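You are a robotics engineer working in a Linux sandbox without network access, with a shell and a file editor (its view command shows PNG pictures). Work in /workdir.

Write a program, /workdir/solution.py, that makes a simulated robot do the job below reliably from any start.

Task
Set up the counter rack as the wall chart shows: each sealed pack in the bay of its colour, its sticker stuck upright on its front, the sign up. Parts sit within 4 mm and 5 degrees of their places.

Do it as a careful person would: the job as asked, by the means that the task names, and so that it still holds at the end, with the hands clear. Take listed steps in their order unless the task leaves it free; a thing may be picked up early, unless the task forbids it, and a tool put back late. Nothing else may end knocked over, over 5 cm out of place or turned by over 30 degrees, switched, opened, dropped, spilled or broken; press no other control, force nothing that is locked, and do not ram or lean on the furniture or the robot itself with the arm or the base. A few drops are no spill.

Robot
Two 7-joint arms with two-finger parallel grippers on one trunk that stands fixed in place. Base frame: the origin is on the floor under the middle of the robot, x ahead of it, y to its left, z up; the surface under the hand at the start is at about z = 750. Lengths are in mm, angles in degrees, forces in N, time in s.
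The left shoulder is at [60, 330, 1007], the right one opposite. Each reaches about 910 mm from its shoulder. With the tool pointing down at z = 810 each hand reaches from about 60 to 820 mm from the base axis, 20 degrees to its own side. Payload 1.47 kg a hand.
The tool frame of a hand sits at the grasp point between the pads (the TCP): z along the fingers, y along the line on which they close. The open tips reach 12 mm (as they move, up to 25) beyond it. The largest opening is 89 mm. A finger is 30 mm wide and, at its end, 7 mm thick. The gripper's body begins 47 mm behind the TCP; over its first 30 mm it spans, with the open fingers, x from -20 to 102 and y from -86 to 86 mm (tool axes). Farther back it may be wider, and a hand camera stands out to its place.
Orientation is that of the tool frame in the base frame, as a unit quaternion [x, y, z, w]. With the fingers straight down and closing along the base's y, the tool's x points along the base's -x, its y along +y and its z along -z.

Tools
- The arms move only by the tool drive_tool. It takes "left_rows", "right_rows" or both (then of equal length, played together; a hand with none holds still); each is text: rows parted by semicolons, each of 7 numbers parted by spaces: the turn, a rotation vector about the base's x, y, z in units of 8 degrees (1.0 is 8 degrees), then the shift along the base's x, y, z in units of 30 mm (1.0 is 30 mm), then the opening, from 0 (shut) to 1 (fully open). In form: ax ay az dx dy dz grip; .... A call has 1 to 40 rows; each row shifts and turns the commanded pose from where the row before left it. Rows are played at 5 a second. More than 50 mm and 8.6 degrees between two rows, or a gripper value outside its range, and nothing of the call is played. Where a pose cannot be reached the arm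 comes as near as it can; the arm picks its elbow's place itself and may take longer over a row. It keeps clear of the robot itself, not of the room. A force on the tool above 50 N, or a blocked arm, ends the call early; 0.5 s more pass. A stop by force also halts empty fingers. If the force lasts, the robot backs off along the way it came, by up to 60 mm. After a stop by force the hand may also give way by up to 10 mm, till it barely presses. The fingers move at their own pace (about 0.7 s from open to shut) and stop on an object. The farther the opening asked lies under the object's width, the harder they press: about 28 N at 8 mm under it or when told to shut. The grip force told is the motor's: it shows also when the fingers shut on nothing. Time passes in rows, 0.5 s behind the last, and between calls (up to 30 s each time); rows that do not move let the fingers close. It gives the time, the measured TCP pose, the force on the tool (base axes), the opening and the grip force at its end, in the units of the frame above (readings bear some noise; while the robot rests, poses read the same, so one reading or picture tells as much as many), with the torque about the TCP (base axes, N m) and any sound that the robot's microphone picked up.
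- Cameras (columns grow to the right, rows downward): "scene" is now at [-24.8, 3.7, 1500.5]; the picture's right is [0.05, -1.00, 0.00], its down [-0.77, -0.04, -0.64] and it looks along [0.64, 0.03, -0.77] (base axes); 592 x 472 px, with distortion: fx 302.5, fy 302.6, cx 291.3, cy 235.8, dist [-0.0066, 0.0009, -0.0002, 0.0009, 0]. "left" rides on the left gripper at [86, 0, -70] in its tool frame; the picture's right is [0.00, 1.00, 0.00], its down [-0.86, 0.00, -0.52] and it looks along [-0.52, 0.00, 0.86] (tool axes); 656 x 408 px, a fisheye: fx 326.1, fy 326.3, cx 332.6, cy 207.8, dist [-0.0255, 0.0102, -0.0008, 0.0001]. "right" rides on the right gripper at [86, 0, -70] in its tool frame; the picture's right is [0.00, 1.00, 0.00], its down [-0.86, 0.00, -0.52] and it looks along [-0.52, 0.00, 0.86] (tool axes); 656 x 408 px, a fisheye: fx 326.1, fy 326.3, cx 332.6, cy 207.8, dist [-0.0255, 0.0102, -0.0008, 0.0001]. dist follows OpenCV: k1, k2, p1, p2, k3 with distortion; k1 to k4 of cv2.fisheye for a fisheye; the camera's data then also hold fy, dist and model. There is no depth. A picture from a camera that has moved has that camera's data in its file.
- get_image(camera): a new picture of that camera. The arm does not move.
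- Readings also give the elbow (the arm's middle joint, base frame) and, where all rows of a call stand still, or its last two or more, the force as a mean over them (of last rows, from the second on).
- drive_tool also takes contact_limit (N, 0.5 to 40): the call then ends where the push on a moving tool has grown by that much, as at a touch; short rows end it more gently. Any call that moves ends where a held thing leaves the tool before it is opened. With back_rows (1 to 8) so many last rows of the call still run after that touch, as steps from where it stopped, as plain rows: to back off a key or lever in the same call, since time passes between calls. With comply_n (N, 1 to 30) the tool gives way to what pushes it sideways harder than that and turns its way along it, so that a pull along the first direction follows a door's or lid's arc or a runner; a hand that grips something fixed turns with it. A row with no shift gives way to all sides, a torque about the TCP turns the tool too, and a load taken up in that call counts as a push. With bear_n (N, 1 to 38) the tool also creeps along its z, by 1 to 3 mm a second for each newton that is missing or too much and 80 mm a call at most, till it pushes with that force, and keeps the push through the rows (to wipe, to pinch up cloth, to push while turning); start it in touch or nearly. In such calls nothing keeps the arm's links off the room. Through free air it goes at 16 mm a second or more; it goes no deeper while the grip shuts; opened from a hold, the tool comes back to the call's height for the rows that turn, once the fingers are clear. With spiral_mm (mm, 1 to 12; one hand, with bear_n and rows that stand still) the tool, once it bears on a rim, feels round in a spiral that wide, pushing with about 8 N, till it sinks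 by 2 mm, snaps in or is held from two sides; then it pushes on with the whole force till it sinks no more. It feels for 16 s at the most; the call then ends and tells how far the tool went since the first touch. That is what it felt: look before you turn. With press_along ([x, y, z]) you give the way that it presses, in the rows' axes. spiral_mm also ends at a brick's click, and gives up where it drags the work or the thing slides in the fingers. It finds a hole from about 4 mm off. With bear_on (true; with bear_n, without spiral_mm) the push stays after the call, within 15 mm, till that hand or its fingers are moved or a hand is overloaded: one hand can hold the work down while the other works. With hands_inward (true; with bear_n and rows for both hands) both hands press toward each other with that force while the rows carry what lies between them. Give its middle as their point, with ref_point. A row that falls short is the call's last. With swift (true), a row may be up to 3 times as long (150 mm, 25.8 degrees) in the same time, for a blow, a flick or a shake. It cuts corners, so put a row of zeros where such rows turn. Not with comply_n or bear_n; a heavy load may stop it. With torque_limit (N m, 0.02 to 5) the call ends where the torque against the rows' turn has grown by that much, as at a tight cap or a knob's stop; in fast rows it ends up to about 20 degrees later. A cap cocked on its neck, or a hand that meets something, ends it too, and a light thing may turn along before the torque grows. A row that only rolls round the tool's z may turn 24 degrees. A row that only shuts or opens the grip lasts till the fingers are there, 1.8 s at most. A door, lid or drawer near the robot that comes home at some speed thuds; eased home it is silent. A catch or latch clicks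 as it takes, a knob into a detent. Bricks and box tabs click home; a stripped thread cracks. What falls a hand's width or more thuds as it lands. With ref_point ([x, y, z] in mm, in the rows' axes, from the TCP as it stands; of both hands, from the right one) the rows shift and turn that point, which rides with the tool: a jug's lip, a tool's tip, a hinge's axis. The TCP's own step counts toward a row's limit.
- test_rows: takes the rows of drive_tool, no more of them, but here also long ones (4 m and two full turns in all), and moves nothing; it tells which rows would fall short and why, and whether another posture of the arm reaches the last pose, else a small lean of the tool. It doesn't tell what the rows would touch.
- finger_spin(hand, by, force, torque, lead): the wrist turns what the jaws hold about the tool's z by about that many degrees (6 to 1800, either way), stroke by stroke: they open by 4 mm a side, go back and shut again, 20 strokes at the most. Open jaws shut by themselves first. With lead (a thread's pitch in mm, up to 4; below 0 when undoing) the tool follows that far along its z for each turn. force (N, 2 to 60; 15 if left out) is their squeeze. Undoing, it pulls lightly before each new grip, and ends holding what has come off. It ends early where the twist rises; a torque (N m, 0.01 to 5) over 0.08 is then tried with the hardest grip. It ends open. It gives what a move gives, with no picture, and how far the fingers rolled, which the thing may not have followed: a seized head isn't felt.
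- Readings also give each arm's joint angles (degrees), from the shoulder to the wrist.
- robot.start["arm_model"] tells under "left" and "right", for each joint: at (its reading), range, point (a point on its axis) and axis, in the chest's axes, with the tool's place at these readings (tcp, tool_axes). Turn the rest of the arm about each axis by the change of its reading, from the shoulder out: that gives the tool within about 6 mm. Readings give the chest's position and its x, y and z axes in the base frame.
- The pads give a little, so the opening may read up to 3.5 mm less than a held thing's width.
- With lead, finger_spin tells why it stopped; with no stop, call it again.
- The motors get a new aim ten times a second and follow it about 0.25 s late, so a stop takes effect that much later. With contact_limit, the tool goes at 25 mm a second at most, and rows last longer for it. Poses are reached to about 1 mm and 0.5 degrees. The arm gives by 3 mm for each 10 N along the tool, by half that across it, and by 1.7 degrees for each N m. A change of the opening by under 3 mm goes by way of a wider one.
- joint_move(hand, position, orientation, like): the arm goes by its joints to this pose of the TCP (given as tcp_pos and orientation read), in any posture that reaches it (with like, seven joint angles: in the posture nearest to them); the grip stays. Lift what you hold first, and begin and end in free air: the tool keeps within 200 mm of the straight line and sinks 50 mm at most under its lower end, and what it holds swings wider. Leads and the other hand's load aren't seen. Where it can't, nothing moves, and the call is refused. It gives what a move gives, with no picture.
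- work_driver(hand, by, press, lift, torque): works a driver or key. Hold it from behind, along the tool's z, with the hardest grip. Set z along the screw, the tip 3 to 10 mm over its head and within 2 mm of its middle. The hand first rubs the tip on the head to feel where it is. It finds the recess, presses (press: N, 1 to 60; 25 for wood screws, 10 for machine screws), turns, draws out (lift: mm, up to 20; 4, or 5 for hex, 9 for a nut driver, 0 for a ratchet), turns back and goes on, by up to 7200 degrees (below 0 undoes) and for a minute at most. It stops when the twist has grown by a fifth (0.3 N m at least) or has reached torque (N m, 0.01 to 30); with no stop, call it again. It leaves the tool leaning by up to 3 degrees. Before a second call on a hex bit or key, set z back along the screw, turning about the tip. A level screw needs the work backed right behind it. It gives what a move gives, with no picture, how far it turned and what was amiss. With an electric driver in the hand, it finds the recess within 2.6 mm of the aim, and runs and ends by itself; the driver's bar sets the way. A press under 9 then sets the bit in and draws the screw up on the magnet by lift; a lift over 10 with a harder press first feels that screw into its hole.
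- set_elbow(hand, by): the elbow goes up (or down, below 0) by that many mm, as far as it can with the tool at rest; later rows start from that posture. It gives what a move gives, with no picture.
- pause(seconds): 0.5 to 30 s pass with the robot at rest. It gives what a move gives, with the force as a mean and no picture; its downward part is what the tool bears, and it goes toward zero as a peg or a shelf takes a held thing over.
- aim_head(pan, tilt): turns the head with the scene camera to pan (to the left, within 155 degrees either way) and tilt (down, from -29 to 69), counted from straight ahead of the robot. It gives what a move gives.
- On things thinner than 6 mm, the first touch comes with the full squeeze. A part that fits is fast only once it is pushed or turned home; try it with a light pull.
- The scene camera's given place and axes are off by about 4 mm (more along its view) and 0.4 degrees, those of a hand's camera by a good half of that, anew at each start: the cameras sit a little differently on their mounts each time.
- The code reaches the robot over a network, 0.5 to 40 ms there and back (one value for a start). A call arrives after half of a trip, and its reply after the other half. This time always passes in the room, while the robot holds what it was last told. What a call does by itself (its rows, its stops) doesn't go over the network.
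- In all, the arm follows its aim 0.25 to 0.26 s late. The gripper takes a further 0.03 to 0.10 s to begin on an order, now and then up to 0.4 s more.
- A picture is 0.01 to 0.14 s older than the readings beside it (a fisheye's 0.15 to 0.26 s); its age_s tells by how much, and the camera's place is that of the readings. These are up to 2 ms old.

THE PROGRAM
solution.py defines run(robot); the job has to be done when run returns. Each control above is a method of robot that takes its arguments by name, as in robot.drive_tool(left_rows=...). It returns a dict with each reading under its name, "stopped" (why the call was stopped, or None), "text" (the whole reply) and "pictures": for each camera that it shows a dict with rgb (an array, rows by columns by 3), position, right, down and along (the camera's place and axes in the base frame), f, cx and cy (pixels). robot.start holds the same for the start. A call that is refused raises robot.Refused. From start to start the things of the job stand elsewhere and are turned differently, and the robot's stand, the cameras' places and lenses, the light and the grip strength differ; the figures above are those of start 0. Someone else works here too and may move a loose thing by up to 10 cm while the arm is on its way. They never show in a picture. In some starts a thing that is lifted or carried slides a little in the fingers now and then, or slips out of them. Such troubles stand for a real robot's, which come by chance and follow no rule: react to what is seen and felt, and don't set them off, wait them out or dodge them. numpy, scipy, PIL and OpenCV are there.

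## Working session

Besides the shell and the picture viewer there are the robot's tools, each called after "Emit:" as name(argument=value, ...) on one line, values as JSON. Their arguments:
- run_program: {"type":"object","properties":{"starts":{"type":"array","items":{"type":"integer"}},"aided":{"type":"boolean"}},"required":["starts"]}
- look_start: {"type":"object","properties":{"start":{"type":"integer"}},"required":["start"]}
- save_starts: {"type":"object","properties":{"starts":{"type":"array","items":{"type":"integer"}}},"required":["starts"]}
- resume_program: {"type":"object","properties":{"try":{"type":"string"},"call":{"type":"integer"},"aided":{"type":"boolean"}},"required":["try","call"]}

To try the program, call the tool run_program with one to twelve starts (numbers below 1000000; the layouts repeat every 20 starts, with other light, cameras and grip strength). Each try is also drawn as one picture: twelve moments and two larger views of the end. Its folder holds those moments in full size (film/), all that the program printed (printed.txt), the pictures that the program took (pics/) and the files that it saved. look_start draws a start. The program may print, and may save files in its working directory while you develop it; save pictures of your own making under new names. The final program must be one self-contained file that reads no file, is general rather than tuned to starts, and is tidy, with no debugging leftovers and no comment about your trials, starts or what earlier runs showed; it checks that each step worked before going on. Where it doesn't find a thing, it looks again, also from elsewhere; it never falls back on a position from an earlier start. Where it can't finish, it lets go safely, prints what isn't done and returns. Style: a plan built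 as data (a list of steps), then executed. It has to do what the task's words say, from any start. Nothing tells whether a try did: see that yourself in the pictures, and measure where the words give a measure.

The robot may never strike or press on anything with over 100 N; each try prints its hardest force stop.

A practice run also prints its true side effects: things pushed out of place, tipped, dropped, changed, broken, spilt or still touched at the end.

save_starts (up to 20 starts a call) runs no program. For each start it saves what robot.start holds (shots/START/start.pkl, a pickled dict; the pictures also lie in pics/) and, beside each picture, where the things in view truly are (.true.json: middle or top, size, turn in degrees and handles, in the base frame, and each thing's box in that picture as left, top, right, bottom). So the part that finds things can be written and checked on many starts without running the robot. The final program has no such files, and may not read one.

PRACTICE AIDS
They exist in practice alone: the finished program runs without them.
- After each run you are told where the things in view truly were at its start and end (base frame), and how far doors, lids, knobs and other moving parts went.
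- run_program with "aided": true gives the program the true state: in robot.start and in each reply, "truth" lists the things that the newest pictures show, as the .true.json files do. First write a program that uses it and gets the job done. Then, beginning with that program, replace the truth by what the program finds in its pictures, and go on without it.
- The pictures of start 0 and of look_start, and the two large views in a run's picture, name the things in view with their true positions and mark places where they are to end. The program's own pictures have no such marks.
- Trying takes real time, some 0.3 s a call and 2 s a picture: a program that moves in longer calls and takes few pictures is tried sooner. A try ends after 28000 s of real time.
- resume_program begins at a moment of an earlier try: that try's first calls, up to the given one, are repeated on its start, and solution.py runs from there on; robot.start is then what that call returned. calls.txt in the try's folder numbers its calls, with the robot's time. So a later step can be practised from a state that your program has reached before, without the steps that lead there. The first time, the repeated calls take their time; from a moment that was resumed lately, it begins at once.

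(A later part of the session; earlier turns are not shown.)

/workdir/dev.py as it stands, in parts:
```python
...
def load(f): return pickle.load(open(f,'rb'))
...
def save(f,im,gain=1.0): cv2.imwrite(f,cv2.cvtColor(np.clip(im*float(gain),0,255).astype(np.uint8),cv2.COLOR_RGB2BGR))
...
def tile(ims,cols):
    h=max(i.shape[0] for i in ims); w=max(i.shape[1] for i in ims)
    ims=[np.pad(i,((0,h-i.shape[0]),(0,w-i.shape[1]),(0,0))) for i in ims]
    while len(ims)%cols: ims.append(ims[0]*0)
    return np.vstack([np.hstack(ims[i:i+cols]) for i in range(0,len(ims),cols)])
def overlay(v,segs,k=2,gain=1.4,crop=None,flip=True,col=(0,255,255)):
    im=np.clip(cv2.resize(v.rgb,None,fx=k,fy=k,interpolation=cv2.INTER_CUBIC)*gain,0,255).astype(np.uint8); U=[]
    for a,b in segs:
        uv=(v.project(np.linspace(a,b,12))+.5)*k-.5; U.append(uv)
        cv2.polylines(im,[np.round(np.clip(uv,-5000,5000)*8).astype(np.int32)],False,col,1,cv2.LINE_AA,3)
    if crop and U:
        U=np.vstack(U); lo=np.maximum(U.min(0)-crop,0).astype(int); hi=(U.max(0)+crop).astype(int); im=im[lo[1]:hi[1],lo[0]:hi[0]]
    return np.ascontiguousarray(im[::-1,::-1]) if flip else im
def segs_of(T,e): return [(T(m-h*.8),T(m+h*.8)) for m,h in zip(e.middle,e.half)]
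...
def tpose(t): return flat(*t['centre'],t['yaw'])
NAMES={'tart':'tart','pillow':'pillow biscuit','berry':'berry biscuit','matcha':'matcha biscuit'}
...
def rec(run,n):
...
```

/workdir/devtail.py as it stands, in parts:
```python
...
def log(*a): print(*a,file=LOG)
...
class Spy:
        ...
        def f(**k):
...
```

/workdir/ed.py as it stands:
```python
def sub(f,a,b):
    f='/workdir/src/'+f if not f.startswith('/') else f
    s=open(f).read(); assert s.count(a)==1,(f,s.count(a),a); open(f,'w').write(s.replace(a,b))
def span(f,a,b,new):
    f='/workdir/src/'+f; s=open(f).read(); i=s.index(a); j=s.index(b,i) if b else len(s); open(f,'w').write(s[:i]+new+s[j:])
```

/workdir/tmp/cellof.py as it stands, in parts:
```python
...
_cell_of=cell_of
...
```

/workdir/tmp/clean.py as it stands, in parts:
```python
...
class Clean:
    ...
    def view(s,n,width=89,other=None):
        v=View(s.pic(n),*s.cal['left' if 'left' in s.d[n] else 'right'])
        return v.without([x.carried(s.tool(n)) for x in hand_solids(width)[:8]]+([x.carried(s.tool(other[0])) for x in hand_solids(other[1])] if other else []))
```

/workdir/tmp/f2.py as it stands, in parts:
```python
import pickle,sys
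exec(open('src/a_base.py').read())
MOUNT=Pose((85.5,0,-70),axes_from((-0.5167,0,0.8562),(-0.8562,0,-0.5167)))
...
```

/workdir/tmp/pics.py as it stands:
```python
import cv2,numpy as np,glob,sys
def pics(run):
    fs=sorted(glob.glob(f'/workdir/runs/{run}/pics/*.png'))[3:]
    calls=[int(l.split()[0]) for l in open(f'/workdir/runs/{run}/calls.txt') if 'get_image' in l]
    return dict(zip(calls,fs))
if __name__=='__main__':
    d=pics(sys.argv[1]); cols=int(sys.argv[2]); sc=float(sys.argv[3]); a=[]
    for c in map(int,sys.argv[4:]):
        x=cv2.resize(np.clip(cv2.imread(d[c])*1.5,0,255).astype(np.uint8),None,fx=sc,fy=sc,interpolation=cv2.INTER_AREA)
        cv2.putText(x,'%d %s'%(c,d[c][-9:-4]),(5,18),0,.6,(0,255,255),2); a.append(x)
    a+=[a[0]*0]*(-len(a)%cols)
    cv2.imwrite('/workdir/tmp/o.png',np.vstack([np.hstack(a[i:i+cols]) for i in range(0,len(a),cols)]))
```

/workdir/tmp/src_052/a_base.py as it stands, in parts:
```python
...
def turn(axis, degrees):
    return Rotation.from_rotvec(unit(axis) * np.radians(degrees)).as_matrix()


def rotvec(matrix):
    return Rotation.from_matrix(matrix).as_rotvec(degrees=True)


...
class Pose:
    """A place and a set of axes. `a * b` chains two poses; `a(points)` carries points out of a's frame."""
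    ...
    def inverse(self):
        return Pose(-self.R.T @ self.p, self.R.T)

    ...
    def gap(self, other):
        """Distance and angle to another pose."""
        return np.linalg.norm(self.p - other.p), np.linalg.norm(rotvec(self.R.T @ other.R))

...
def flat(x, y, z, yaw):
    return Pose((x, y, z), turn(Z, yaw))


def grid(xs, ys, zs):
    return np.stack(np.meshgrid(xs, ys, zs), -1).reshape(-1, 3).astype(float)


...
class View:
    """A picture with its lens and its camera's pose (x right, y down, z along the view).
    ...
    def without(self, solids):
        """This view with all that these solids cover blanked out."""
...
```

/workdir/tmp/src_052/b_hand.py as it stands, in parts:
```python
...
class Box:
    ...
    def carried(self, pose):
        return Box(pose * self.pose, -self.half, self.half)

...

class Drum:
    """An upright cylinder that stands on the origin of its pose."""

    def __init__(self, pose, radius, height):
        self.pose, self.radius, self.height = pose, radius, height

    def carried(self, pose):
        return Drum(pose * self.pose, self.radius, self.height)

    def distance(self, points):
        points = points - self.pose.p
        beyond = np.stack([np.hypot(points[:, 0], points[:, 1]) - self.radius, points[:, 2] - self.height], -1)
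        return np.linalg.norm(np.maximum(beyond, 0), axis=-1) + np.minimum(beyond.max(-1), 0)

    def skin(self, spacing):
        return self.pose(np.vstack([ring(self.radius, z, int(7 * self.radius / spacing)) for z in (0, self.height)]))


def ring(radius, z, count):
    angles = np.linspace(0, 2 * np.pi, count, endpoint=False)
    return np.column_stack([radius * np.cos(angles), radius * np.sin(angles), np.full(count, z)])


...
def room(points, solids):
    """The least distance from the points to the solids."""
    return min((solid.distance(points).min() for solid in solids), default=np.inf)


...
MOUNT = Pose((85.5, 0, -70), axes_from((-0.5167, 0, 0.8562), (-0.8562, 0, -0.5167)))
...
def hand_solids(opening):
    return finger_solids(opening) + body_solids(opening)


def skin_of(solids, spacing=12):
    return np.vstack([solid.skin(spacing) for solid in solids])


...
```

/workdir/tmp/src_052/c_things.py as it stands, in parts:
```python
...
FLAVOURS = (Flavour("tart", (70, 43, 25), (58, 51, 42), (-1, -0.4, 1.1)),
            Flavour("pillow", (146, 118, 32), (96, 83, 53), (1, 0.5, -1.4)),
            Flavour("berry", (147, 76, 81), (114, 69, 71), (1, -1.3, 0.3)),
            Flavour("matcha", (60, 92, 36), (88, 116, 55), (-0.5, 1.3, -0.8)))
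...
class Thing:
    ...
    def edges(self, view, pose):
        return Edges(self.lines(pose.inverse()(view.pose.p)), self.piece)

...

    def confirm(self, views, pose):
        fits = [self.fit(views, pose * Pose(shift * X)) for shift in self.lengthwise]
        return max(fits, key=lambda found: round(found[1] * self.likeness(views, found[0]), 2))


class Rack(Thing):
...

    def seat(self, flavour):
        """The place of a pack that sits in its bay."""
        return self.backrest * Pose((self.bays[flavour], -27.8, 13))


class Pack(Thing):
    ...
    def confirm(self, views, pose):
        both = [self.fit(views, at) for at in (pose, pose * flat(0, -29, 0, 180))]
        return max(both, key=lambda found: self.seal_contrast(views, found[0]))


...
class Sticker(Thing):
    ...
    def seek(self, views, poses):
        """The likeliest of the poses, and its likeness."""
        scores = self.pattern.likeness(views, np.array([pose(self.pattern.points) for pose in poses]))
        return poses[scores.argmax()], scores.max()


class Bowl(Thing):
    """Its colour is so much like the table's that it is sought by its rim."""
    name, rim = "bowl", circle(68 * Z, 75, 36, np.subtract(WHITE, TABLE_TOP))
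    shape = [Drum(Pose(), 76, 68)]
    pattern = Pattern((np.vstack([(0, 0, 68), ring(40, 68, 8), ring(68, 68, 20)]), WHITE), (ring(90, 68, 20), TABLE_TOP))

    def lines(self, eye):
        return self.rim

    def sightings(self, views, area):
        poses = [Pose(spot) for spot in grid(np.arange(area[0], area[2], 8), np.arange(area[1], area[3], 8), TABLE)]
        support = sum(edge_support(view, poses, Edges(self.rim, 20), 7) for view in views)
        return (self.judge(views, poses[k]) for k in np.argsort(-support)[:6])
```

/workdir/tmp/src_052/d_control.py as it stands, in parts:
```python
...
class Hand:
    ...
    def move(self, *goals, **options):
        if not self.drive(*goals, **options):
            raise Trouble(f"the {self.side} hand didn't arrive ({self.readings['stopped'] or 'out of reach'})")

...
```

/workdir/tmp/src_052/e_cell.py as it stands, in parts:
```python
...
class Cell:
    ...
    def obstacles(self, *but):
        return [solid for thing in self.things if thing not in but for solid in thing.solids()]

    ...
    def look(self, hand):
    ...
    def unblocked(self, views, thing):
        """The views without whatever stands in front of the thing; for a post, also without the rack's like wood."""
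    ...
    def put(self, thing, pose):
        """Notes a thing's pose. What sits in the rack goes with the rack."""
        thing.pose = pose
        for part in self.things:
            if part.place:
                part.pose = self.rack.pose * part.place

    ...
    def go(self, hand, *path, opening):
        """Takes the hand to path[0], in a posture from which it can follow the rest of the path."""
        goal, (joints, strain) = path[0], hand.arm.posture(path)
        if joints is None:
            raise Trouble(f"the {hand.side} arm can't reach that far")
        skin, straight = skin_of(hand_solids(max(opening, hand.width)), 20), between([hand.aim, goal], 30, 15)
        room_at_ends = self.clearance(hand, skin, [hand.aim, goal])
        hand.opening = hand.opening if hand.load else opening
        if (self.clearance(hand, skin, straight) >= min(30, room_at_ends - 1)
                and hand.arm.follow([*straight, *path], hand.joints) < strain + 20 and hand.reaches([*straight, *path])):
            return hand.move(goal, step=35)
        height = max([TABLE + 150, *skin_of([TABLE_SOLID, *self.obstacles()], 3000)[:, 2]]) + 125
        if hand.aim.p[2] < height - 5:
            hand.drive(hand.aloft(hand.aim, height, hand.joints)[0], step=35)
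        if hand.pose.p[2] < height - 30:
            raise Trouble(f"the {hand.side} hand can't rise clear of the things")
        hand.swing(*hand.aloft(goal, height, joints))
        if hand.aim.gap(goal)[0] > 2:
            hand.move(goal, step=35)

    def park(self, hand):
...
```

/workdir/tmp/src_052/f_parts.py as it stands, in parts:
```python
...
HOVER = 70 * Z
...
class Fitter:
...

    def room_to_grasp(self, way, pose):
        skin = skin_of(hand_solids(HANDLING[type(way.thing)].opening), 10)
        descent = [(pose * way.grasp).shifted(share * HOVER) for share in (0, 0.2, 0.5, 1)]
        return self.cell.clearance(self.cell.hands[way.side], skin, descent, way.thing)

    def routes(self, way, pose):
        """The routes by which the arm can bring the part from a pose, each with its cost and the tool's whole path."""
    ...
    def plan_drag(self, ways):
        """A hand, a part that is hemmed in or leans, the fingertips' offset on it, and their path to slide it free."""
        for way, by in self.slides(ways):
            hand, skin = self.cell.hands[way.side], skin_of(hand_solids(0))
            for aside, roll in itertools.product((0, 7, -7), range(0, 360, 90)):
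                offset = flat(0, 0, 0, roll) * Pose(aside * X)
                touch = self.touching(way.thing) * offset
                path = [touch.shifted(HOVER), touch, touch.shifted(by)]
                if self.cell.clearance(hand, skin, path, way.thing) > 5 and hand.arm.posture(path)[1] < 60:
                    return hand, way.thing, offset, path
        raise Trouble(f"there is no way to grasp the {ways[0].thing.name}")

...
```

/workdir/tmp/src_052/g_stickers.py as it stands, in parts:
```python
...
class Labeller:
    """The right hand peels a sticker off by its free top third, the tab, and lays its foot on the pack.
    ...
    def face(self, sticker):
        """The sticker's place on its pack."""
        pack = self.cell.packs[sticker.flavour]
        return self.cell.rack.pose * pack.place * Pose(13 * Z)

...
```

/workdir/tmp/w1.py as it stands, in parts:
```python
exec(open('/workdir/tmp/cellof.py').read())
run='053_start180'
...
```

View /workdir/tmp/o.png

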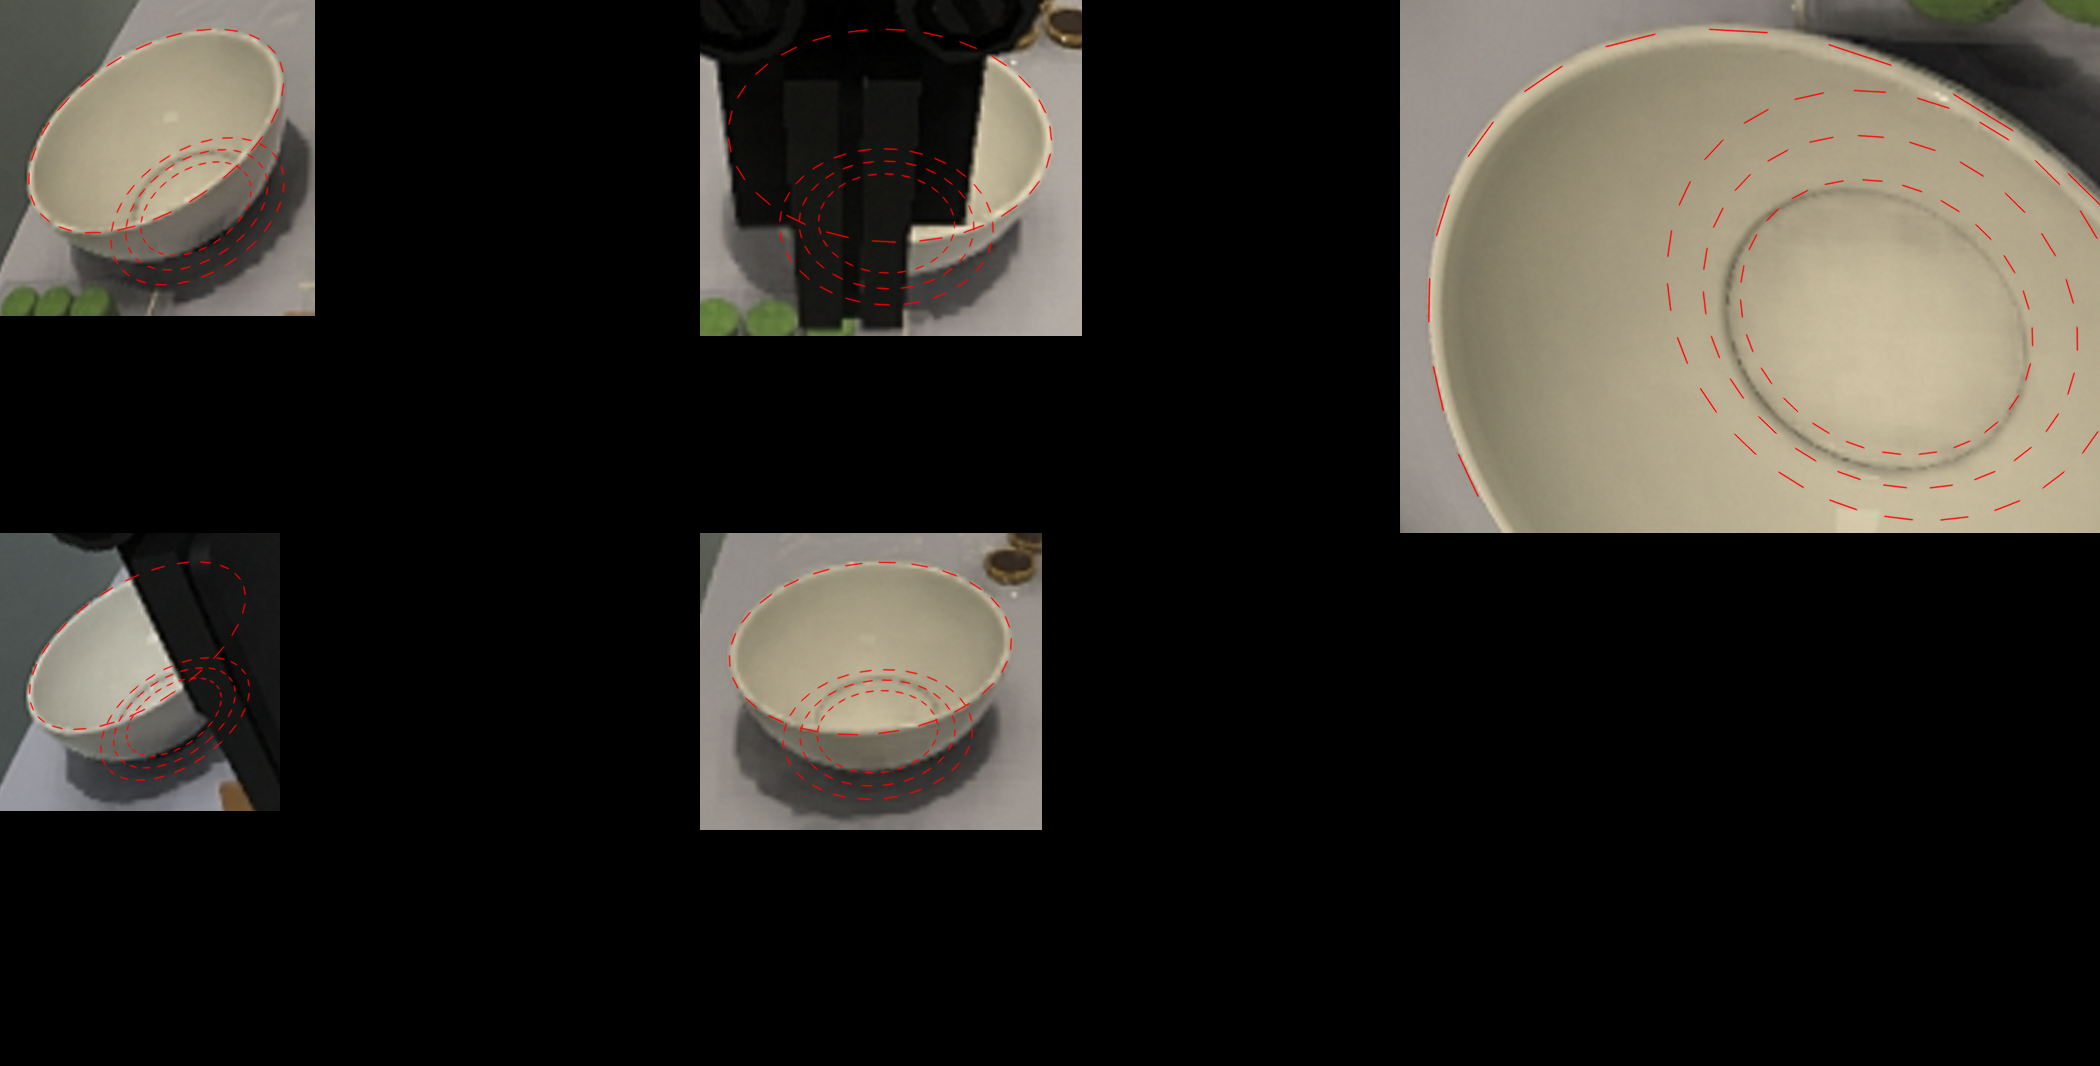

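```bash
cd /workdir; cat > tmp/w2.py <<'E'
exec(open('/workdir/tmp/cellof.py').read())
import importlib.util
sp=importlib.util.spec_from_file_location('P','/workdir/tmp/pics.py'); P=importlib.util.module_from_spec(sp); sp.loader.exec_module(P)
def picture(f):
    d=json.load(open(f[:-4]+'.json')); d['rgb']=cv2.imread(f)[...,::-1]; return d
ims=[]
for S,call,k,ref in ((191,240,1,None),(180,256,2,None)):
    run=f'053_start{S}'; pp=pics(run)
    n=[p[0] for p in pp if 'check' in p[2]][k] if S==191 else 111
    c=_cell_of(run,n); v0=rec(run,n); m,W,_=v0.st['hands']['left']
    if S==180:
        th=c.packs[FLAVOURS[3]]; th.place=c.rack.seat(FLAVOURS[3]); c.put(c.rack,c.rack.pose)
    for cl in (call-15,call):
        p=picture(P.pics(f'052_start{S}')[cl]); v=View(p,Pose(*m),W); tool=View(p).pose*MOUNT.inverse()
        v=v.without([b.carried(tool) for b in hand_solids(0)[:8]])
        if cl!=call: continue
        L=Labeller(c); c.look=lambda h:copy.copy(v); st=c.stickers[FLAVOURS[k]]; st.on_liner=False
        r0=c.rack.pose; view=L.look(); print('rack moved',(r0.inverse()*c.rack.pose).p, 'lift',view.pose.p-v.pose.p)
        near=L.face(st); slides = grid(range(-12, 13, 2), range(-12, 13, 2), range(-24, 25, 4))
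        pose, likeness = st.seek([view], [near * flat(x, y, 0, angle) for x, y, angle in slides])
        print('seek',(near.inverse()*pose).p,rotvec(near.R.T@pose.R),likeness)
        p2, fit = st.fit([view], pose, (4, 4, 0, 0, 0, 30), reaches=(6, 5, 4, 3, 2))
        print('fit',(near.inverse()*p2).p,rotvec(near.R.T@p2.R),fit)
        ims.append(overlay(view,segs_of(p2,st.edges(view,p2))+segs_of(c.rack.pose,c.rack.edges(view,c.rack.pose)),k=2,gain=1.0))
save('tmp/o.png',tile(ims,1))
E
./py tmp/w2.py
```

```text
Traceback (most recent call last):
  File "/workdir/tmp/w2.py", line 9, in <module>
    n=[p[0] for p in pp if 'check' in p[2]][k] if S==191 else 111
      ~~~~~~~~~~~~~~~~~~~~~~~~~~~~~~~~~~~~~^^^
IndexError: list index out of range
```

```bash
cd /workdir; grep -n ' pic l' runs/053_start191/log.txt | sed -n 18,32p; sed -i "s/if 'check' in p\[2\]\]\[k\]/if 'spot' in p[2]][2*k+1]/" tmp/w2.py; ./py tmp/w2.py
```

```text
105:  #84 pic l lies_between_fingers/look
110:  #89 pic l insert/measure/look
114:  #92 pic l insert/measure/look
120:  #97 pic l sits_right/look
130:  #102 pic l drag/hover/look
137:  #108 pic l approach/drag/look
142:  #112 pic l approach/hover/look
147:  #117 pic l lies_between_fingers/look
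152:  #122 pic l insert/measure/look
156:  #125 pic l insert/measure/look
162:  #130 pic l sits_right/look
181:  #148 pic l spot/look/look
197:  #163 pic l spot/look/look
217:  #182 pic l spot/look/look
233:  #197 pic l spot/look/look
rack moved [0.01 0.38 0.  ] lift [ 0.    0.   -1.02]
seek [0. 0. 0.] [0. 0. 0.] 0.7710746160405573
fit [-0.01  0.56  0.  ] [-0.   -0.    0.35] 1.0
rack moved [-0.89 -1.6   0.  ] lift [ 0.    0.   -0.48]
seek [0. 0. 0.] [0. 0. 0.] 0.6906328184440489
fit [0.1  0.44 0.  ] [ 0.   -0.    0.02] 1.0
```

```bash
cd /workdir; cat > tmp/w3.py <<'E'
exec(open('/workdir/tmp/w2.py').read().split('ims=[]')[0])
ims=[]
rng=np.random.default_rng(0)
for S,call,k,ref in ((191,240,1,None),(180,256,2,None)):
    run=f'053_start{S}'; pp=pics(run)
    n=[p[0] for p in pp if 'spot' in p[2]][2*k+1] if S==191 else 111
    c=_cell_of(run,n); v0=rec(run,n); m,W,_=v0.st['hands']['left']
    if S==180:
        th=c.packs[FLAVOURS[3]]; th.place=c.rack.seat(FLAVOURS[3]); c.put(c.rack,c.rack.pose)
    p=picture(P.pics(f'052_start{S}')[call]); v=View(p,Pose(*m),W); tool=View(p).pose*MOUNT.inverse()
    v=v.without([b.carried(tool) for b in hand_solids(0)[:8]])
    r0=c.rack.pose; R=c.rack
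    for t in range(6):
        c.put(R,r0*flat(*rng.normal(0,.7,2),0,rng.normal(0,.2)))
        vs=c.unblocked([v],R); out=[]
        for sh in R.lengthwise:
            po,f=R.fit(vs,R.pose*Pose(sh*X)); out.append(((r0.inverse()*po).p[:2].round(1).tolist(),round(f,2),round(R.likeness(vs,po),2)))
        print(S,out)
    x=im8(v); x[vs[0].clear[::-1,::-1]==0]//=3; ims.append(x)
save('tmp/o.png',tile(ims,2))
E
./py tmp/w3.py
```

```text
191 [([0.5, 1.1], np.float64(0.93), np.float64(0.47)), ([-14.3, 1.1], np.float64(0.76), np.float64(0.48)), ([14.0, 1.1], np.float64(0.76), np.float64(0.55))]
191 [([0.5, 1.1], np.float64(0.93), np.float64(0.47)), ([-14.3, 1.1], np.float64(0.76), np.float64(0.48)), ([14.0, 1.1], np.float64(0.76), np.float64(0.55))]
191 [([0.5, 1.1], np.float64(0.93), np.float64(0.49)), ([-14.3, 1.1], np.float64(0.75), np.float64(0.49)), ([14.0, 1.1], np.float64(0.76), np.float64(0.57))]
191 [([0.5, 1.1], np.float64(0.93), np.float64(0.47)), ([-14.3, 1.1], np.float64(0.75), np.float64(0.48)), ([13.9, 1.2], np.float64(0.76), np.float64(0.48))]
191 [([0.5, 1.1], np.float64(0.93), np.float64(0.47)), ([-14.3, 1.1], np.float64(0.74), np.float64(0.48)), ([13.9, 1.1], np.float64(0.76), np.float64(0.5))]
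191 [([0.5, 1.1], np.float64(0.93), np.float64(0.47)), ([-14.3, 1.1], np.float64(0.75), np.float64(0.48)), ([14.0, 1.1], np.float64(0.76), np.float64(0.52))]
180 [([-0.7, -1.3], np.float64(0.97), np.float64(0.49)), ([-11.7, -1.3], np.float64(0.77), np.float64(0.51)), ([-0.7, -1.3], np.float64(0.97), np.float64(0.49))]
180 [([-0.7, -1.3], np.float64(0.97), np.float64(0.49)), ([-11.7, -1.3], np.float64(0.77), np.float64(0.51)), ([-0.7, -1.3], np.float64(0.97), np.float64(0.49))]
180 [([-0.7, -1.3], np.float64(0.97), np.float64(0.49)), ([-0.8, -1.3], np.float64(0.97), np.float64(0.49)), ([-0.7, -1.3], np.float64(0.97), np.float64(0.49))]
180 [([-0.7, -1.3], np.float64(0.97), np.float64(0.49)), ([-11.8, -1.3], np.float64(0.77), np.float64(0.51)), ([-0.7, -1.3], np.float64(0.97), np.float64(0.49))]
180 [([-0.7, -1.3], np.float64(0.97), np.float64(0.49)), ([-11.8, -1.3], np.float64(0.77), np.float64(0.51)), ([-0.7, -1.3], np.float64(0.97), np.float64(0.49))]
180 [([-0.7, -1.3], np.float64(0.97), np.float64(0.49)), ([-11.8, -1.3], np.float64(0.77), np.float64(0.51)), ([-0.7, -1.3], np.float64(0.97), np.float64(0.49))]
```

```bash
cd /workdir; for d in runs/*; do n=$(ls $d/*.pkl 2>/dev/null | wc -l); [ $n -gt 0 ] && echo -n "$(basename $d):$n "; done; echo; df -h . | tail -1
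```

```text
003_start1:5 004_start2:16 005_start19:16 006_start2:14 007_start2:12 008_start2:12 009_start2:8 010_start2:12 011_start2:36 012_start2:14 013_start2:22 014_start2:9 015_start2:9 016_start2:40 017_start2:5 018_start2:8 019_start2:13 020_start2:1 021_start2:1 022_start2:7 023_start20:5 023_start21:5 023_start22:5 023_start23:5 023_start24:5 023_start25:5 023_start26:5 023_start27:5 023_start28:5 023_start29:5 024_start14:28 024_start3:26 025_start14:62 025_start3:62 025_start5:62 025_start8:62 026_start0:68 026_start1:27 026_start10:38 026_start11:18 026_start12:42 026_start18:72 026_start2:46 026_start4:24 027_start41:76 027_start49:82 027_start52:46 027_start55:104 028_start42:78 028_start43:67 028_start44:75 028_start46:74 028_start47:74 028_start48:55 028_start50:68 028_start51:77 028_start52:70 028_start53:67 030_start46:96 030_start48:64 030_start60:73 030_start61:74 030_start63:69 030_start65:70 030_start74:68 030_start76:76 030_start77:80 030_start78:105 031_start80:65 031_start81:81 031_start82:67 031_start83:65 031_start84:77 031_start85:72 031_start86:73 031_start87:67 031_start88:72 031_start89:70 032_start84:45 032_start90:57 032_start91:89 032_start93:117 032_start95:99 032_start99:118 034_start100:68 034_start103:66 037_start110:68 037_start111:84 037_start112:74 037_start113:72 037_start114:67 037_start115:73 037_start116:71 037_start117:56 037_start118:67 037_start119:65 039_start117:68 039_start120:67 039_start121:74 039_start122:66 039_start123:72 039_start124:69 039_start125:67 039_start126:69 039_start127:78 039_start137:70 040_start123:65 040_start128:63 040_start129:70 040_start130:77 040_start131:68 040_start132:70 040_start133:65 040_start134:67 040_start135:70 040_start136:67 040_start138:65 040_start139:72 041_start1:113 041_start10:203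 041_start14:224 041_start16:144 041_start18:76 041_start3:81 041_start4:181 041_start7:87 046_start0:56 046_start3:61 046_start6:56 046_start9:58 047_start0:130 047_start12:25 047_start15:87 047_start3:88 047_start6:23 047_start9:23 048_start1:71 048_start12:82 048_start18:60 048_start3:79 048_start7:53 048_start9:85 050_start171:51 051_start1:69 051_start14:67 051_start17:72 051_start171:67 053_start174:73 053_start180:36 053_start191:69 053_start198:65 
/dev/vda        252G   12G   70G  14% /
```

```bash
cd /workdir; cat > tmp/w4.py <<'E'
exec(open('/workdir/tmp/cellof.py').read())
runs=sorted(os.path.basename(d) for pat in ('037_*','039_*','040_*','053_*') for d in glob.glob('/workdir/runs/'+pat))
part=int(sys.argv[1]); out=[]
for run in runs[part::2]:
    pp=pics(run); k=0
    for n,side,who,step in pp:
        if not any(w in who for w in('spot','measure','sits')): continue
        k+=1
        if 'spot' not in who and k%3: continue
        try: v=rec(run,n); c=_cell_of(run,n)
        except Exception as e: continue
        if 'counter rack' not in v.T: continue
        t=v.T['counter rack'][0]; R=c.rack; r0=R.pose
        tr=flat(*t['centre'][:2],750,t['yaw'])
        if tr.gap(r0)[0]>6: print(run,n,'off',tr.gap(r0)); continue
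        vs=c.unblocked([v],R); res=[]
        for sh in R.lengthwise:
            po,f=R.fit(vs,R.pose*Pose(sh*X)); res.append(((r0.inverse()*po).p[0],f,R.likeness(vs,po)))
        out.append((run,n,who,res))
pickle.dump(out,open(f'/workdir/tmp/w4_{part}.pkl','wb'))
E
(./py tmp/w4.py 0 & ./py tmp/w4.py 1; wait) 2>&1 | tail; python3 - <<'E'
import pickle,numpy as np
D=sum([pickle.load(open(f'/workdir/tmp/w4_{k}.pkl','rb')) for k in(0,1)],[])
for kind in('spot','measure','sits'):
    A=[];
    for run,n,who,res in D:
        if kind not in who: continue
        good=[r for r in res if abs(r[0])<4]; bad=[r for r in res if abs(r[0])>=4]
        if not good: print('nogood',run,n,res); continue
        g=good[0]
        for b in bad: A.append((b[1]/g[1],b[2]/g[2],b[1]*b[2]/g[1]/g[2],g[1],b[1],run,n,b[0]))
    print(kind,len(A),'of',sum(kind in d[2] for d in D))
    for k,name in enumerate(('fit ratio','like ratio','prod ratio')):
        print('  ',name,np.round(np.percentile([a[k] for a in A],(50,90,99,100)),2))
    for a in sorted(A,key=lambda a:-a[2])[:5]: print('    ',np.round(a[:5],2),a[5:7],round(a[7]))
    for a in sorted(A,key=lambda a:-a[0])[:3]: print('   f',np.round(a[:5],2),a[5:7],round(a[7]))
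E
```

```text
spot 377 of 272
   fit ratio [0.8  0.84 0.87 0.9 ]
   like ratio [0.88 1.02 1.19 1.25]
   prod ratio [0.7  0.82 0.94 1.01]
     [0.81 1.25 1.01 0.84 0.68] ('037_start112', 219) 9
     [0.82 1.19 0.98 0.92 0.76] ('037_start112', 187) 14
     [0.81 1.19 0.97 0.99 0.81] ('037_start110', 194) 14
     [0.84 1.15 0.97 0.97 0.82] ('039_start120', 216) 10
     [0.79 1.18 0.94 0.93 0.74] ('039_start124', 250) 9
   f [0.9  0.92 0.83 0.93 0.84] ('040_start131', 158) 13
   f [0.88 0.99 0.87 0.95 0.84] ('039_start122', 148) -7
   f [0.87 1.01 0.88 0.97 0.85] ('039_start126', 152) -7
nogood 037_start110 287 [(np.float64(-8.77521182388707), np.float64(0.25), np.float64(0.2626105514159724)), (np.float64(-13.42677086750188), np.float64(0.22857142857142856), np.float64(0.27330370194163983)), (np.float64(11.922108404502552), np.float64(0.25), np.float64(0.23292859330678412))]Traceback (most recent call last):
  File "<stdin>", line 10, in <module>
ZeroDivisionError: float division by zero
```

```bash
cd /workdir; python3 - <<'E'
import pickle,numpy as np
D=sum([pickle.load(open(f'/workdir/tmp/w4_{k}.pkl','rb')) for k in(0,1)],[])
for kind in('measure','sits'):
    A=[];ng=0
    for run,n,who,res in D:
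        if kind not in who: continue
        good=[r for r in res if abs(r[0])<4]; bad=[r for r in res if abs(r[0])>=4]
        if not good or good[0][1]<0.5: ng+=1; continue
        g=good[0]
        for b in bad: A.append((b[1]/g[1],b[2]/g[2],b[1]*b[2]/g[1]/g[2],g[1],b[1],run,n,b[0]))
    print(kind,len(A),'of',sum(kind in d[2] for d in D),'nogood',ng)
    for k,name in enumerate(('fit ratio','like ratio','prod ratio')):
        print('  ',name,np.round(np.percentile([a[k] for a in A],(50,90,99,100)),2))
    for a in sorted(A,key=lambda a:-a[2])[:6]: print('    ',np.round(a[:5],2),a[5:7],round(a[7]))
    for a in sorted(A,key=lambda a:-a[0])[:6]: print('   f',np.round(a[:5],2),a[5:7],round(a[7]))
E
grep -n -B3 -A3 '#287' runs/037_start110/log.txt | cut -c1-150
```

```text
measure 186 of 188 nogood 75
   fit ratio [0.72 0.81 1.21 1.3 ]
   like ratio [0.7  0.92 1.37 1.68]
   prod ratio [0.5  0.65 1.3  1.59]
     [1.2  1.32 1.59 0.5  0.6 ] ('040_start135', 275) -11
     [1.3  1.02 1.33 0.77 1.  ] ('037_start119', 303) -11
     [1.25 1.04 1.3  0.5  0.62] ('037_start112', 283) 11
     [1.16 0.96 1.11 0.77 0.89] ('037_start119', 303) 11
     [0.96 1.11 1.07 0.52 0.5 ] ('040_start134', 314) -5
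     [1.   0.92 0.92 0.7  0.7 ] ('040_start128', 261) 11
   f [1.3  1.02 1.33 0.77 1.  ] ('037_start119', 303) -11
   f [1.25 1.04 1.3  0.5  0.62] ('037_start112', 283) 11
   f [1.2  1.32 1.59 0.5  0.6 ] ('040_start135', 275) -11
   f [1.16 0.96 1.11 0.77 0.89] ('037_start119', 303) 11
   f [1.   0.92 0.92 0.7  0.7 ] ('040_start128', 261) 11
   f [0.96 1.11 1.07 0.52 0.5 ] ('040_start134', 314) -5
sits 243 of 165 nogood 16
   fit ratio [0.68 0.76 0.96 1.07]
   like ratio [0.78 0.9  0.97 0.99]
   prod ratio [0.53 0.61 0.91 0.97]
     [1.07 0.91 0.97 0.62 0.67] ('037_start118', 321) 10
     [0.96 0.97 0.93 0.91 0.87] ('039_start126', 278) 4
     [0.96 0.96 0.93 0.73 0.7 ] ('037_start113', 348) -5
     [0.96 0.93 0.9  0.73 0.7 ] ('037_start113', 348) 5
     [0.84 0.98 0.82 0.55 0.46] ('039_start122', 56) -11
     [0.83 0.93 0.78 0.75 0.62] ('039_start117', 366) 9
   f [1.07 0.91 0.97 0.62 0.67] ('037_start118', 321) 10
   f [0.96 0.96 0.93 0.73 0.7 ] ('037_start113', 348) -5
   f [0.96 0.93 0.9  0.73 0.7 ] ('037_start113', 348) 5
   f [0.96 0.97 0.93 0.91 0.87] ('039_start126', 278) 4
   f [0.87 0.74 0.64 0.8  0.69] ('040_start138', 114) -12
   f [0.84 0.98 0.82 0.55 0.46] ('039_start122', 56) -11
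325-E refit post fit 1.00 moved [ 1.9 -0.4 -2.7] [ 0.1 -0.4  0. ] err [ 1.4 -0.1 -0.7] y-16.2 t91/179 was [-0.5  0.3  2. ] y-30.6 t90/179
326-E recog rack True fit 0.90 like 0.65 moved [1.2 0.2] err [0.9 1.1 0. ] y0.1 t0/0
327-  #285 drive l install/insert/feel [672 215 957] F [-0.4, 0.0, -0.5] w 13.9  
328:  #287 pic l insert/measure/look
329-  #289 pic r insert/measure/look
330-E refit post fit 1.00 moved [-0.2 -0.1 -0.2] [ 0.  -0.3  0. ] err [ 1.6  0.4 -0.3] y22.8 t90/180 was [ 1.8  0.4 -0.1] y-42.8 t90/180
331-E recog rack True fit 0.85 like 0.62 moved [0.1 0. ] err [0.9 1.1 0. ] y0.0 t0/0
```

```bash
cd /workdir; cat > tmp/w5.py <<'E'
exec(open('/workdir/dev.py').read())
import re
runs=sorted(os.path.basename(d) for pat in ('037_*','039_*','040_*','041_*','046_*','048_*','050_*','051_*','053_*') for d in glob.glob('/workdir/runs/'+pat))
rows=[]
num=lambda s:np.array(s.split(),float)
for run in runs:
    n=None; meas=None
    for l in open(f'/workdir/runs/{run}/log.txt'):
        if ' pic ' in l: n=int(l.split()[0][1:])
        m=re.match(r'E spot (\w+) sticker (\w+) fit (\S+) like \S+ moved \[(.*?)\] \[(.*?)\] err \[(.*?)\]',l)
        if not m: continue
        if m[2]=='measure': meas=(n,num(m[4]),num(m[5]),num(m[6])); continue
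        p,t,rd,c,st=load(f'/workdir/runs/{run}/%03d.pkl'%n); T={x['name']:x for x in t}
        pk=T.get('sealed %s pack'%NAMES[m[1]]); s=T.get(NAMES[m[1]]+' sticker')
        if not pk or not s or meas is None: continue
        F=tpose(pk)*Pose(R=turn(X,60)); d=F.inverse()(s['centre'])
        rows.append((run,m[1],meas[0],n,d,num(m[4]),num(m[6]),meas[1],meas[3]))
pickle.dump(rows,open('/workdir/tmp/w5.pkl','wb'))
d=np.array([r[4] for r in rows]); e=np.array([r[5] for r in rows])
print(len(rows),'true off mean',d.mean(0),'sd',d.std(0),'|xy| pct',np.percentile(np.hypot(*d.T[:2]),(50,90,99,100)))
print('seen off mean',e.mean(0),'sd',e.std(0),'true-seen sd',(d-e).std(0)[:2],'mean',(d-e).mean(0)[:2])
for k in NAMES:
    s=[r[1]==k for r in rows]; print(k,'true',d[s].mean(0),d[s].std(0),'seen',e[s].mean(0),e[s].std(0))
for r in sorted(rows,key=lambda r:-np.hypot(*r[4][:2]))[:14]: print(r[:4],'true',r[4],'seen',r[5][:2],'meas moved',r[7],'err',r[8])
E
./py tmp/w5.py
```

```text
156 true off mean [ 0.05  0.23 13.26] sd [0.96 0.99 0.4 ] |xy| pct [1.15 2.05 3.03 3.44]
seen off mean [-0.05  0.16  0.  ] sd [0.96 0.92 0.  ] true-seen sd [0.79 0.33] mean [0.11 0.06]
tart true [-0.15  0.46 13.25] [1.09 1.04 0.4 ] seen [0.04 0.28 0.  ] [0.97 0.89 0.  ]
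pillow true [-0.22  0.   13.33] [0.86 0.87 0.45] seen [-0.14 -0.04  0.  ] [0.87 0.87 0.  ]
berry true [ 0.3  -0.1  13.14] [1.01 0.8  0.33] seen [-0.08 -0.14  0.  ] [1.09 0.73 0.  ]
matcha true [ 0.28  0.55 13.31] [0.69 1.06 0.39] seen [-0.05  0.55  0.  ] [0.87 1.   0.  ]
('040_start132', 'tart', 133, 148) true [-2.    2.79 13.16] seen [-1.9  2.2] meas moved [ 0.2 -1.3 -0.1] err [ 1.6 -1.4 -0.1]
('037_start111', 'berry', 277, 292) true [-2.51 -1.87 13.24] seen [-2.2 -1.4] meas moved [-0.1 -1.7 -0.5] err [ 0.6 -1.2 -0. ]
('051_start17', 'matcha', 253, 268) true [-0.87  2.81 13.13] seen [-2.1  2.5] meas moved [-0.6 -2.1 -0.1] err [ 0.5 -2.5 -0.1]
('051_start17', 'tart', 151, 166) true [ 2.12  1.82 12.85] seen [-0.2  1.6] meas moved [-1.4 -1.4  0.4] err [ 0.2 -1.1  0.8]
('039_start137', 'matcha', 247, 262) true [ 0.12  2.77 13.2 ] seen [-0.5  2.3] meas moved [ 0.3 -0.7 -0.4] err [ 2.  -1.9 -0.2]
('037_start116', 'tart', 144, 159) true [-2.61  0.51 13.11] seen [-1.2  0.2] meas moved [ 0.6 -4.6 -0.6] err [ 0.7 -0.4  0.1]
('053_start198', 'tart', 132, 147) true [ 2.   -1.67 12.89] seen [ 2.8 -1.4] meas moved [-1.7  2.5  0.2] err [-1.2 -0.1 -0.1]
('037_start113', 'tart', 165, 180) true [-1.7   1.98 12.58] seen [-0.7  1.5] meas moved [-0.8 -0.5  0.1] err [-0.1 -1.3 -0.6]
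('040_start129', 'berry', 219, 234) true [ 2.43  0.34 13.42] seen [1.1 0.7] meas moved [1.3 0.  0.6] err [1.  0.1 0.6]
('039_start120', 'pillow', 167, 182) true [-1.81  1.41 13.56] seen [-0.  1.] meas moved [ 0.2  0.1 -0.4] err [-0.8 -0.9 -0.7]
('040_start131', 'tart', 143, 158) true [ 0.59 -2.18 13.78] seen [ 0.3 -1.9] meas moved [-0.  -0.1 -0.5] err [ 0.6  0.2 -0.4]
('040_start138', 'pillow', 166, 181) true [-0.   -2.17 13.76] seen [ 0.8 -2.1] meas moved [-1.8 -1.7  0.3] err [-0.8 -0.3  0.1]
('053_start191', 'pillow', 182, 197) true [-1.64  1.29 13.77] seen [-2.1  1.8] meas moved [-0.6 -1.3  0.2] err [ 1.8 -2.3 -0.2]
('040_start132', 'pillow', 166, 181) true [-2.    0.56 13.03] seen [-2.4  0.1] meas moved [ 0.  -0.   0.5] err [ 1.2 -0.3  0.7]
```

```bash
cd /workdir; python3 - <<'E'
import pickle,numpy as np
np.set_printoptions(precision=2,suppress=True)
R=pickle.load(open('/workdir/tmp/w5.pkl','rb'))
d=np.array([r[4] for r in R]); e=np.array([r[5] for r in R]); mv=np.array([r[7] for r in R]); er=np.array([r[8] for r in R]); ce=np.array([r[6] for r in R])
print('moved sd',mv.std(0),'mean',mv.mean(0),'max',abs(mv).max(0))
ok=abs(mv).max(1)<4
for name,X in(('moved',mv),('measure err',er),('measure err - check err',np.c_[er,ce])):
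  for k in(0,1):
    A=np.c_[X,np.ones(len(X))][ok]; c=np.linalg.lstsq(A,d[ok,k],rcond=None)[0]; print(name,k,c,'sd',d[ok,k].std().round(2),'->',(d[ok,k]-A@c).std().round(2))
# within-run correlation
runs=sorted({r[0] for r in R}); 
for k in(0,1):
    a=[];b=[]
    for run in runs:
        i=[j for j,r in enumerate(R) if r[0]==run]
        for m in range(1,len(i)): a.append(e[i[:m],k].mean()); b.append(d[i[m],k])
    print(k,'corr of earlier seen with later true',np.corrcoef(a,b)[0,1].round(2))
E
```

```text
moved sd [1.   1.24 0.48] mean [-0.15  0.12  0.02] max [2.7 4.6 1.2]
moved 0 [-0.02  0.16 -0.18  0.05] sd 0.93 -> 0.92
moved 1 [ 0.13 -0.22  0.1   0.28] sd 0.99 -> 0.95
measure err 0 [-0.08  0.42 -0.2   0.36] sd 0.93 -> 0.87
measure err 1 [ 0.13 -0.54  0.02 -0.15] sd 0.99 -> 0.88
measure err - check err 0 [ 0.16  0.46 -0.07 -0.29  0.15 -0.09  0.43] sd 0.93 -> 0.86
measure err - check err 1 [-0.06 -0.37 -0.39  0.06 -1.26 -0.21 -0.61] sd 0.99 -> 0.76
0 corr of earlier seen with later true 0.24
1 corr of earlier seen with later true 0.17
```

```bash
cd /workdir; cat > tmp/e.py <<'E'
from ed import *
span('src/a_base.py','class Drum:','def ring(','''class Cone:
    """An upright cone that stands on the origin of its pose, with the radii of its foot and its top."""

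    def __init__(self, pose, radii, height):
        self.pose, self.radii, self.levels = pose, radii, (0, height)

    def carried(self, pose):
        return Cone(pose * self.pose, self.radii, self.levels[1])

    def distance(self, points):
        x, y, z = (points - self.pose.p).T
        beyond = np.stack([np.hypot(x, y) - np.interp(z, self.levels, self.radii), z - self.levels[1]], -1)
        return np.linalg.norm(np.maximum(beyond, 0), axis=-1) + np.minimum(beyond.max(-1), 0)

    def skin(self, spacing):
        return self.pose(np.vstack([ring(radius, z, int(7 * radius / spacing)) for radius, z in zip(self.radii, self.levels)]))


''')
sub('src/c_things.py','[Drum(Pose(), 76, 68)]','[Cone(Pose(), (45, 77), 68)]')
sub('src/c_things.py','''    def seat(self, flavour):''','''    def confirm(self, views, pose):
        """Its colours look much the same a little further along, so its edges alone decide."""
        return max((self.fit(views, pose * Pose(shift * X)) for shift in self.lengthwise), key=lambda found: found[1])

    def seat(self, flavour):''')
sub('src/e_cell.py','''        if hand.aim.gap(goal)[0] > 2:
            hand.move(goal, step=35)
''','''        hand.move(goal, step=35)
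''')
sub('src/f_parts.py','''    def room_to_grasp(self, way, pose):
''','''    def room_to_grasp(self, way, pose):
        """The hand's room on its way down to the part at that pose; none where something hangs over the part."""
        part, others = pose(skin_of(way.thing.shape)), self.cell.obstacles(way.thing)
        if room(np.linspace(part, part + HOVER, 8).reshape(-1, 3), others) < min(0, room(part, others)) - 2:
            return 0
''')
sub('src/f_parts.py','''            for aside, roll in itertools.product((0, 7, -7), range(0, 360, 90)):
''','''            asides = [aside for aside in (0, 7, -7, 14, -14, 21, -21) if abs(aside) <= min(way.thing.shape[0].half[:2])]
            for aside, roll in itertools.product(asides, range(0, 360, 90)):
''')
E
cat ed.py; PYTHONPATH=. python3 tmp/e.py; diff <(cat tmp/src_052/*.py) <(cat src/*.py); cat tmp/mc.py
```

```text
def sub(f,a,b):
    f='/workdir/src/'+f if not f.startswith('/') else f
    s=open(f).read(); assert s.count(a)==1,(f,s.count(a),a); open(f,'w').write(s.replace(a,b))
def span(f,a,b,new):
    f='/workdir/src/'+f; s=open(f).read(); i=s.index(a); j=s.index(b,i) if b else len(s); open(f,'w').write(s[:i]+new+s[j:])
import sys; A=sys.argv[1:]; __name__='x'; exec(open('tmp/plan.py').read())
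def whole(job):
    cell=job.cell; F=job.fitter; L=job.labeller; out=[]; ok=True
    for step in job.plan():
        if step.action==F.install:
            ways=step.arguments[0](cell,*step.arguments[1:]); pl=F.plan(ways)
            for _ in range(2):
              if not pl:
                try:
                    h,th,off,path=F.plan_drag(ways); by=path[2].p-path[1].p; th.pose=th.pose.shifted(by); out.append('DRAG %s'%th.name[:3]); pl=F.plan(ways)
                except Trouble as e: break
            if pl:
                w,route,path=pl; c=cell.hands[w.side].arm.posture(path)[1]
                if c>20 or w.grasp.x[2]<-0.01 and isinstance(w.thing,Pack): out.append('%s:%s c%.0f%s'%(w.thing.name[:3],w.side[0],c,'U'*int(w.grasp.x[2]<0)))
                if HANDLING[type(w.thing)].watched:
                    hand=cell.other(cell.hands[w.side]); target=F.entry(w)[1].p-35*Z
                    if not any(hand.arm.posture([viewpoint(target, cell.rack.pose.R @ (a * hand.outward[1], 1, -0.45 * np.hypot(a, 1)), d)])[1]<80 for a,d in ((0.3, 300), (0.7, 320), (0.1, 350), (1.2, 370))): out.append('WATCH:NONE'); ok=False
            else: w=ways[0]; out.append(w.thing.name+':NONE'); ok=False
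            w.thing.place=w.place; cell.put(cell.rack,cell.rack.pose)
        elif step.action==L.stick and step.arguments[0].flavour in (FLAVOURS[0],FLAVOURS[3]):
            face=L.face(step.arguments[0]); waiting=L.fingertip(face,*L.FOOT,12)*Pose(-110*Z)
            r=min(L.right.arm.posture([t*L.pinch for t in L.laying(face,a)])[1] for a in (40,50,60)); l=L.left.arm.posture([waiting,waiting*Pose(120*Z)])[1]
            if max(r,l)>40: out.append('%s r%.0f l%.0f'%(step.title[13:17],r,l)); ok&=bool(np.isfinite(r+l))
    return ok,out
kind=A[0]
for seed in range(int(A[1]),int(A[2])):
    rng=np.random.default_rng(seed); s=seed%20; job=layout(s); cell=job.cell; t0=time.time()
    th=cell.rack if kind=='rack' else rng.choice([*cell.packs.values(),*cell.posts,cell.sign]); p0=th.pose
    for _ in range(200):
        by=rng.uniform(40,100)*turn(Z,rng.uniform(0,360))@X; p=p0.shifted(by)*flat(0,0,0,rng.uniform(-5,5))
        if room(p(skin_of(th.shape)),cell.obstacles(th))>3 and (kind=='rack' or cell.is_on_table(p.p+30*X)): th.pose=p; break
    else: continue
    ok,out=whole(job); print(seed,th.name,by[:2].round(),th.pose.p[:2].round(),'OK' if ok else 'FAIL',' | '.join(out),'%.0fs'%(time.time()-t0),flush=True)Traceback (most recent call last):
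  File "/workdir/tmp/e.py", line 2, in <module>
    span('src/a_base.py','class Drum:','def ring(','''class Cone:
    ~~~~^^^^^^^^^^^^^^^^^^^^^^^^^^^^^^^^^^^^^^^^^^^^^^^^^^^^^^^^^
        """An upright cone that stands on the origin of its pose, with the radii of its foot and its top."""
        ^^^^^^^^^^^^^^^^^^^^^^^^^^^^^^^^^^^^^^^^^^^^^^^^^^^^^^^^^^^^^^^^^^^^^^^^^^^^^^^^^^^^^^^^^^^^^^^^^^^^
    ...<15 lines>...
    
    
    ''')
    ^^^^
  File "/workdir/ed.py", line 5, in span
    f='/workdir/src/'+f; s=open(f).read(); i=s.index(a); j=s.index(b,i) if b else len(s); open(f,'w').write(s[:i]+new+s[j:])
                           ~~~~^^^
FileNotFoundError: [Errno 2] No such file or directory: '/workdir/src/src/a_base.py'
```

```bash
cd /workdir; sed -i "s#'src/#'#" tmp/e.py; PYTHONPATH=. python3 tmp/e.py; diff <(cat tmp/src_052/*.py) <(cat src/*.py) | grep -c '^[<>]'; cat tmp/plan.py | head -30
```

```text
0
exec(open('dev.py').read()); exec(open('src/z_run.py').read())
import time
class Fake:
    Refused=KeyError
    def __init__(s,st): s.start=st
def layout(s):
    T=truth(s)
    if s<10: T.update(survey(20+s)[1])
    job=Job(Fake(start(s))); cell=job.cell
    cell.rack.pose=tpose(T['counter rack'][0]).shifted(-46*Z); cell.rack.bays=dict(zip(FLAVOURS,Rack.bay_middles))
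    for f,p in cell.packs.items(): p.pose=tpose(T['sealed %s pack'%NAMES[f.name]][0])
    cell.sign.pose=tpose(T['shop sign'][0])
    if 'weighing bowl' in T: cell.bowl.pose=tpose(T['weighing bowl'][0]); cell.bowl.pose.p[2]=TABLE
    if 'sticker stand' in T: cell.stand.pose=tpose(T['sticker stand'][0]); cell.stand.pose.p[2]=TABLE
    for p,t in zip(cell.posts,T['sign post']): p.pose=flat(*t['centre'],t['yaw']+45)
    cell.footprints=skin_of(cell.obstacles(cell.bowl),100)[:,:2]
    return job
if __name__=='__main__':
  for s in map(int,sys.argv[1:]):
    job=layout(s); cell=job.cell; F=job.fitter; out=[]; t0=time.time()
    for step in job.plan():
        if step.action==F.install:
            ways=[w for w in step.arguments[0](cell,*step.arguments[1:]) if w.thing.pose and not w.thing.place]
            pl=F.plan(ways)
            if not pl:
                try:
                    h,th,path=F.plan_drag(ways); by=path[2].p-path[1].p; th.pose=th.pose.shifted(by); out.append('DRAG %s %s'%(th.name[:3],by[:2].round())); pl=F.plan(ways)
                except Trouble as e: pass
            if pl:
                w,route,path=pl; h=cell.hands[w.side]Traceback (most recent call last):
  File "/workdir/tmp/e.py", line 2, in <module>
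    span('a_base.py','class Drum:','def ring(','''class Cone:
    ~~~~^^^^^^^^^^^^^^^^^^^^^^^^^^^^^^^^^^^^^^^^^^^^^^^^^^^^^
        """An upright cone that stands on the origin of its pose, with the radii of its foot and its top."""
        ^^^^^^^^^^^^^^^^^^^^^^^^^^^^^^^^^^^^^^^^^^^^^^^^^^^^^^^^^^^^^^^^^^^^^^^^^^^^^^^^^^^^^^^^^^^^^^^^^^^^
    ...<15 lines>...
    
    
    ''')
    ^^^^
  File "/workdir/ed.py", line 5, in span
    f='/workdir/src/'+f; s=open(f).read(); i=s.index(a); j=s.index(b,i) if b else len(s); open(f,'w').write(s[:i]+new+s[j:])
                                             ~~~~~~~^^^
ValueError: substring not found
```

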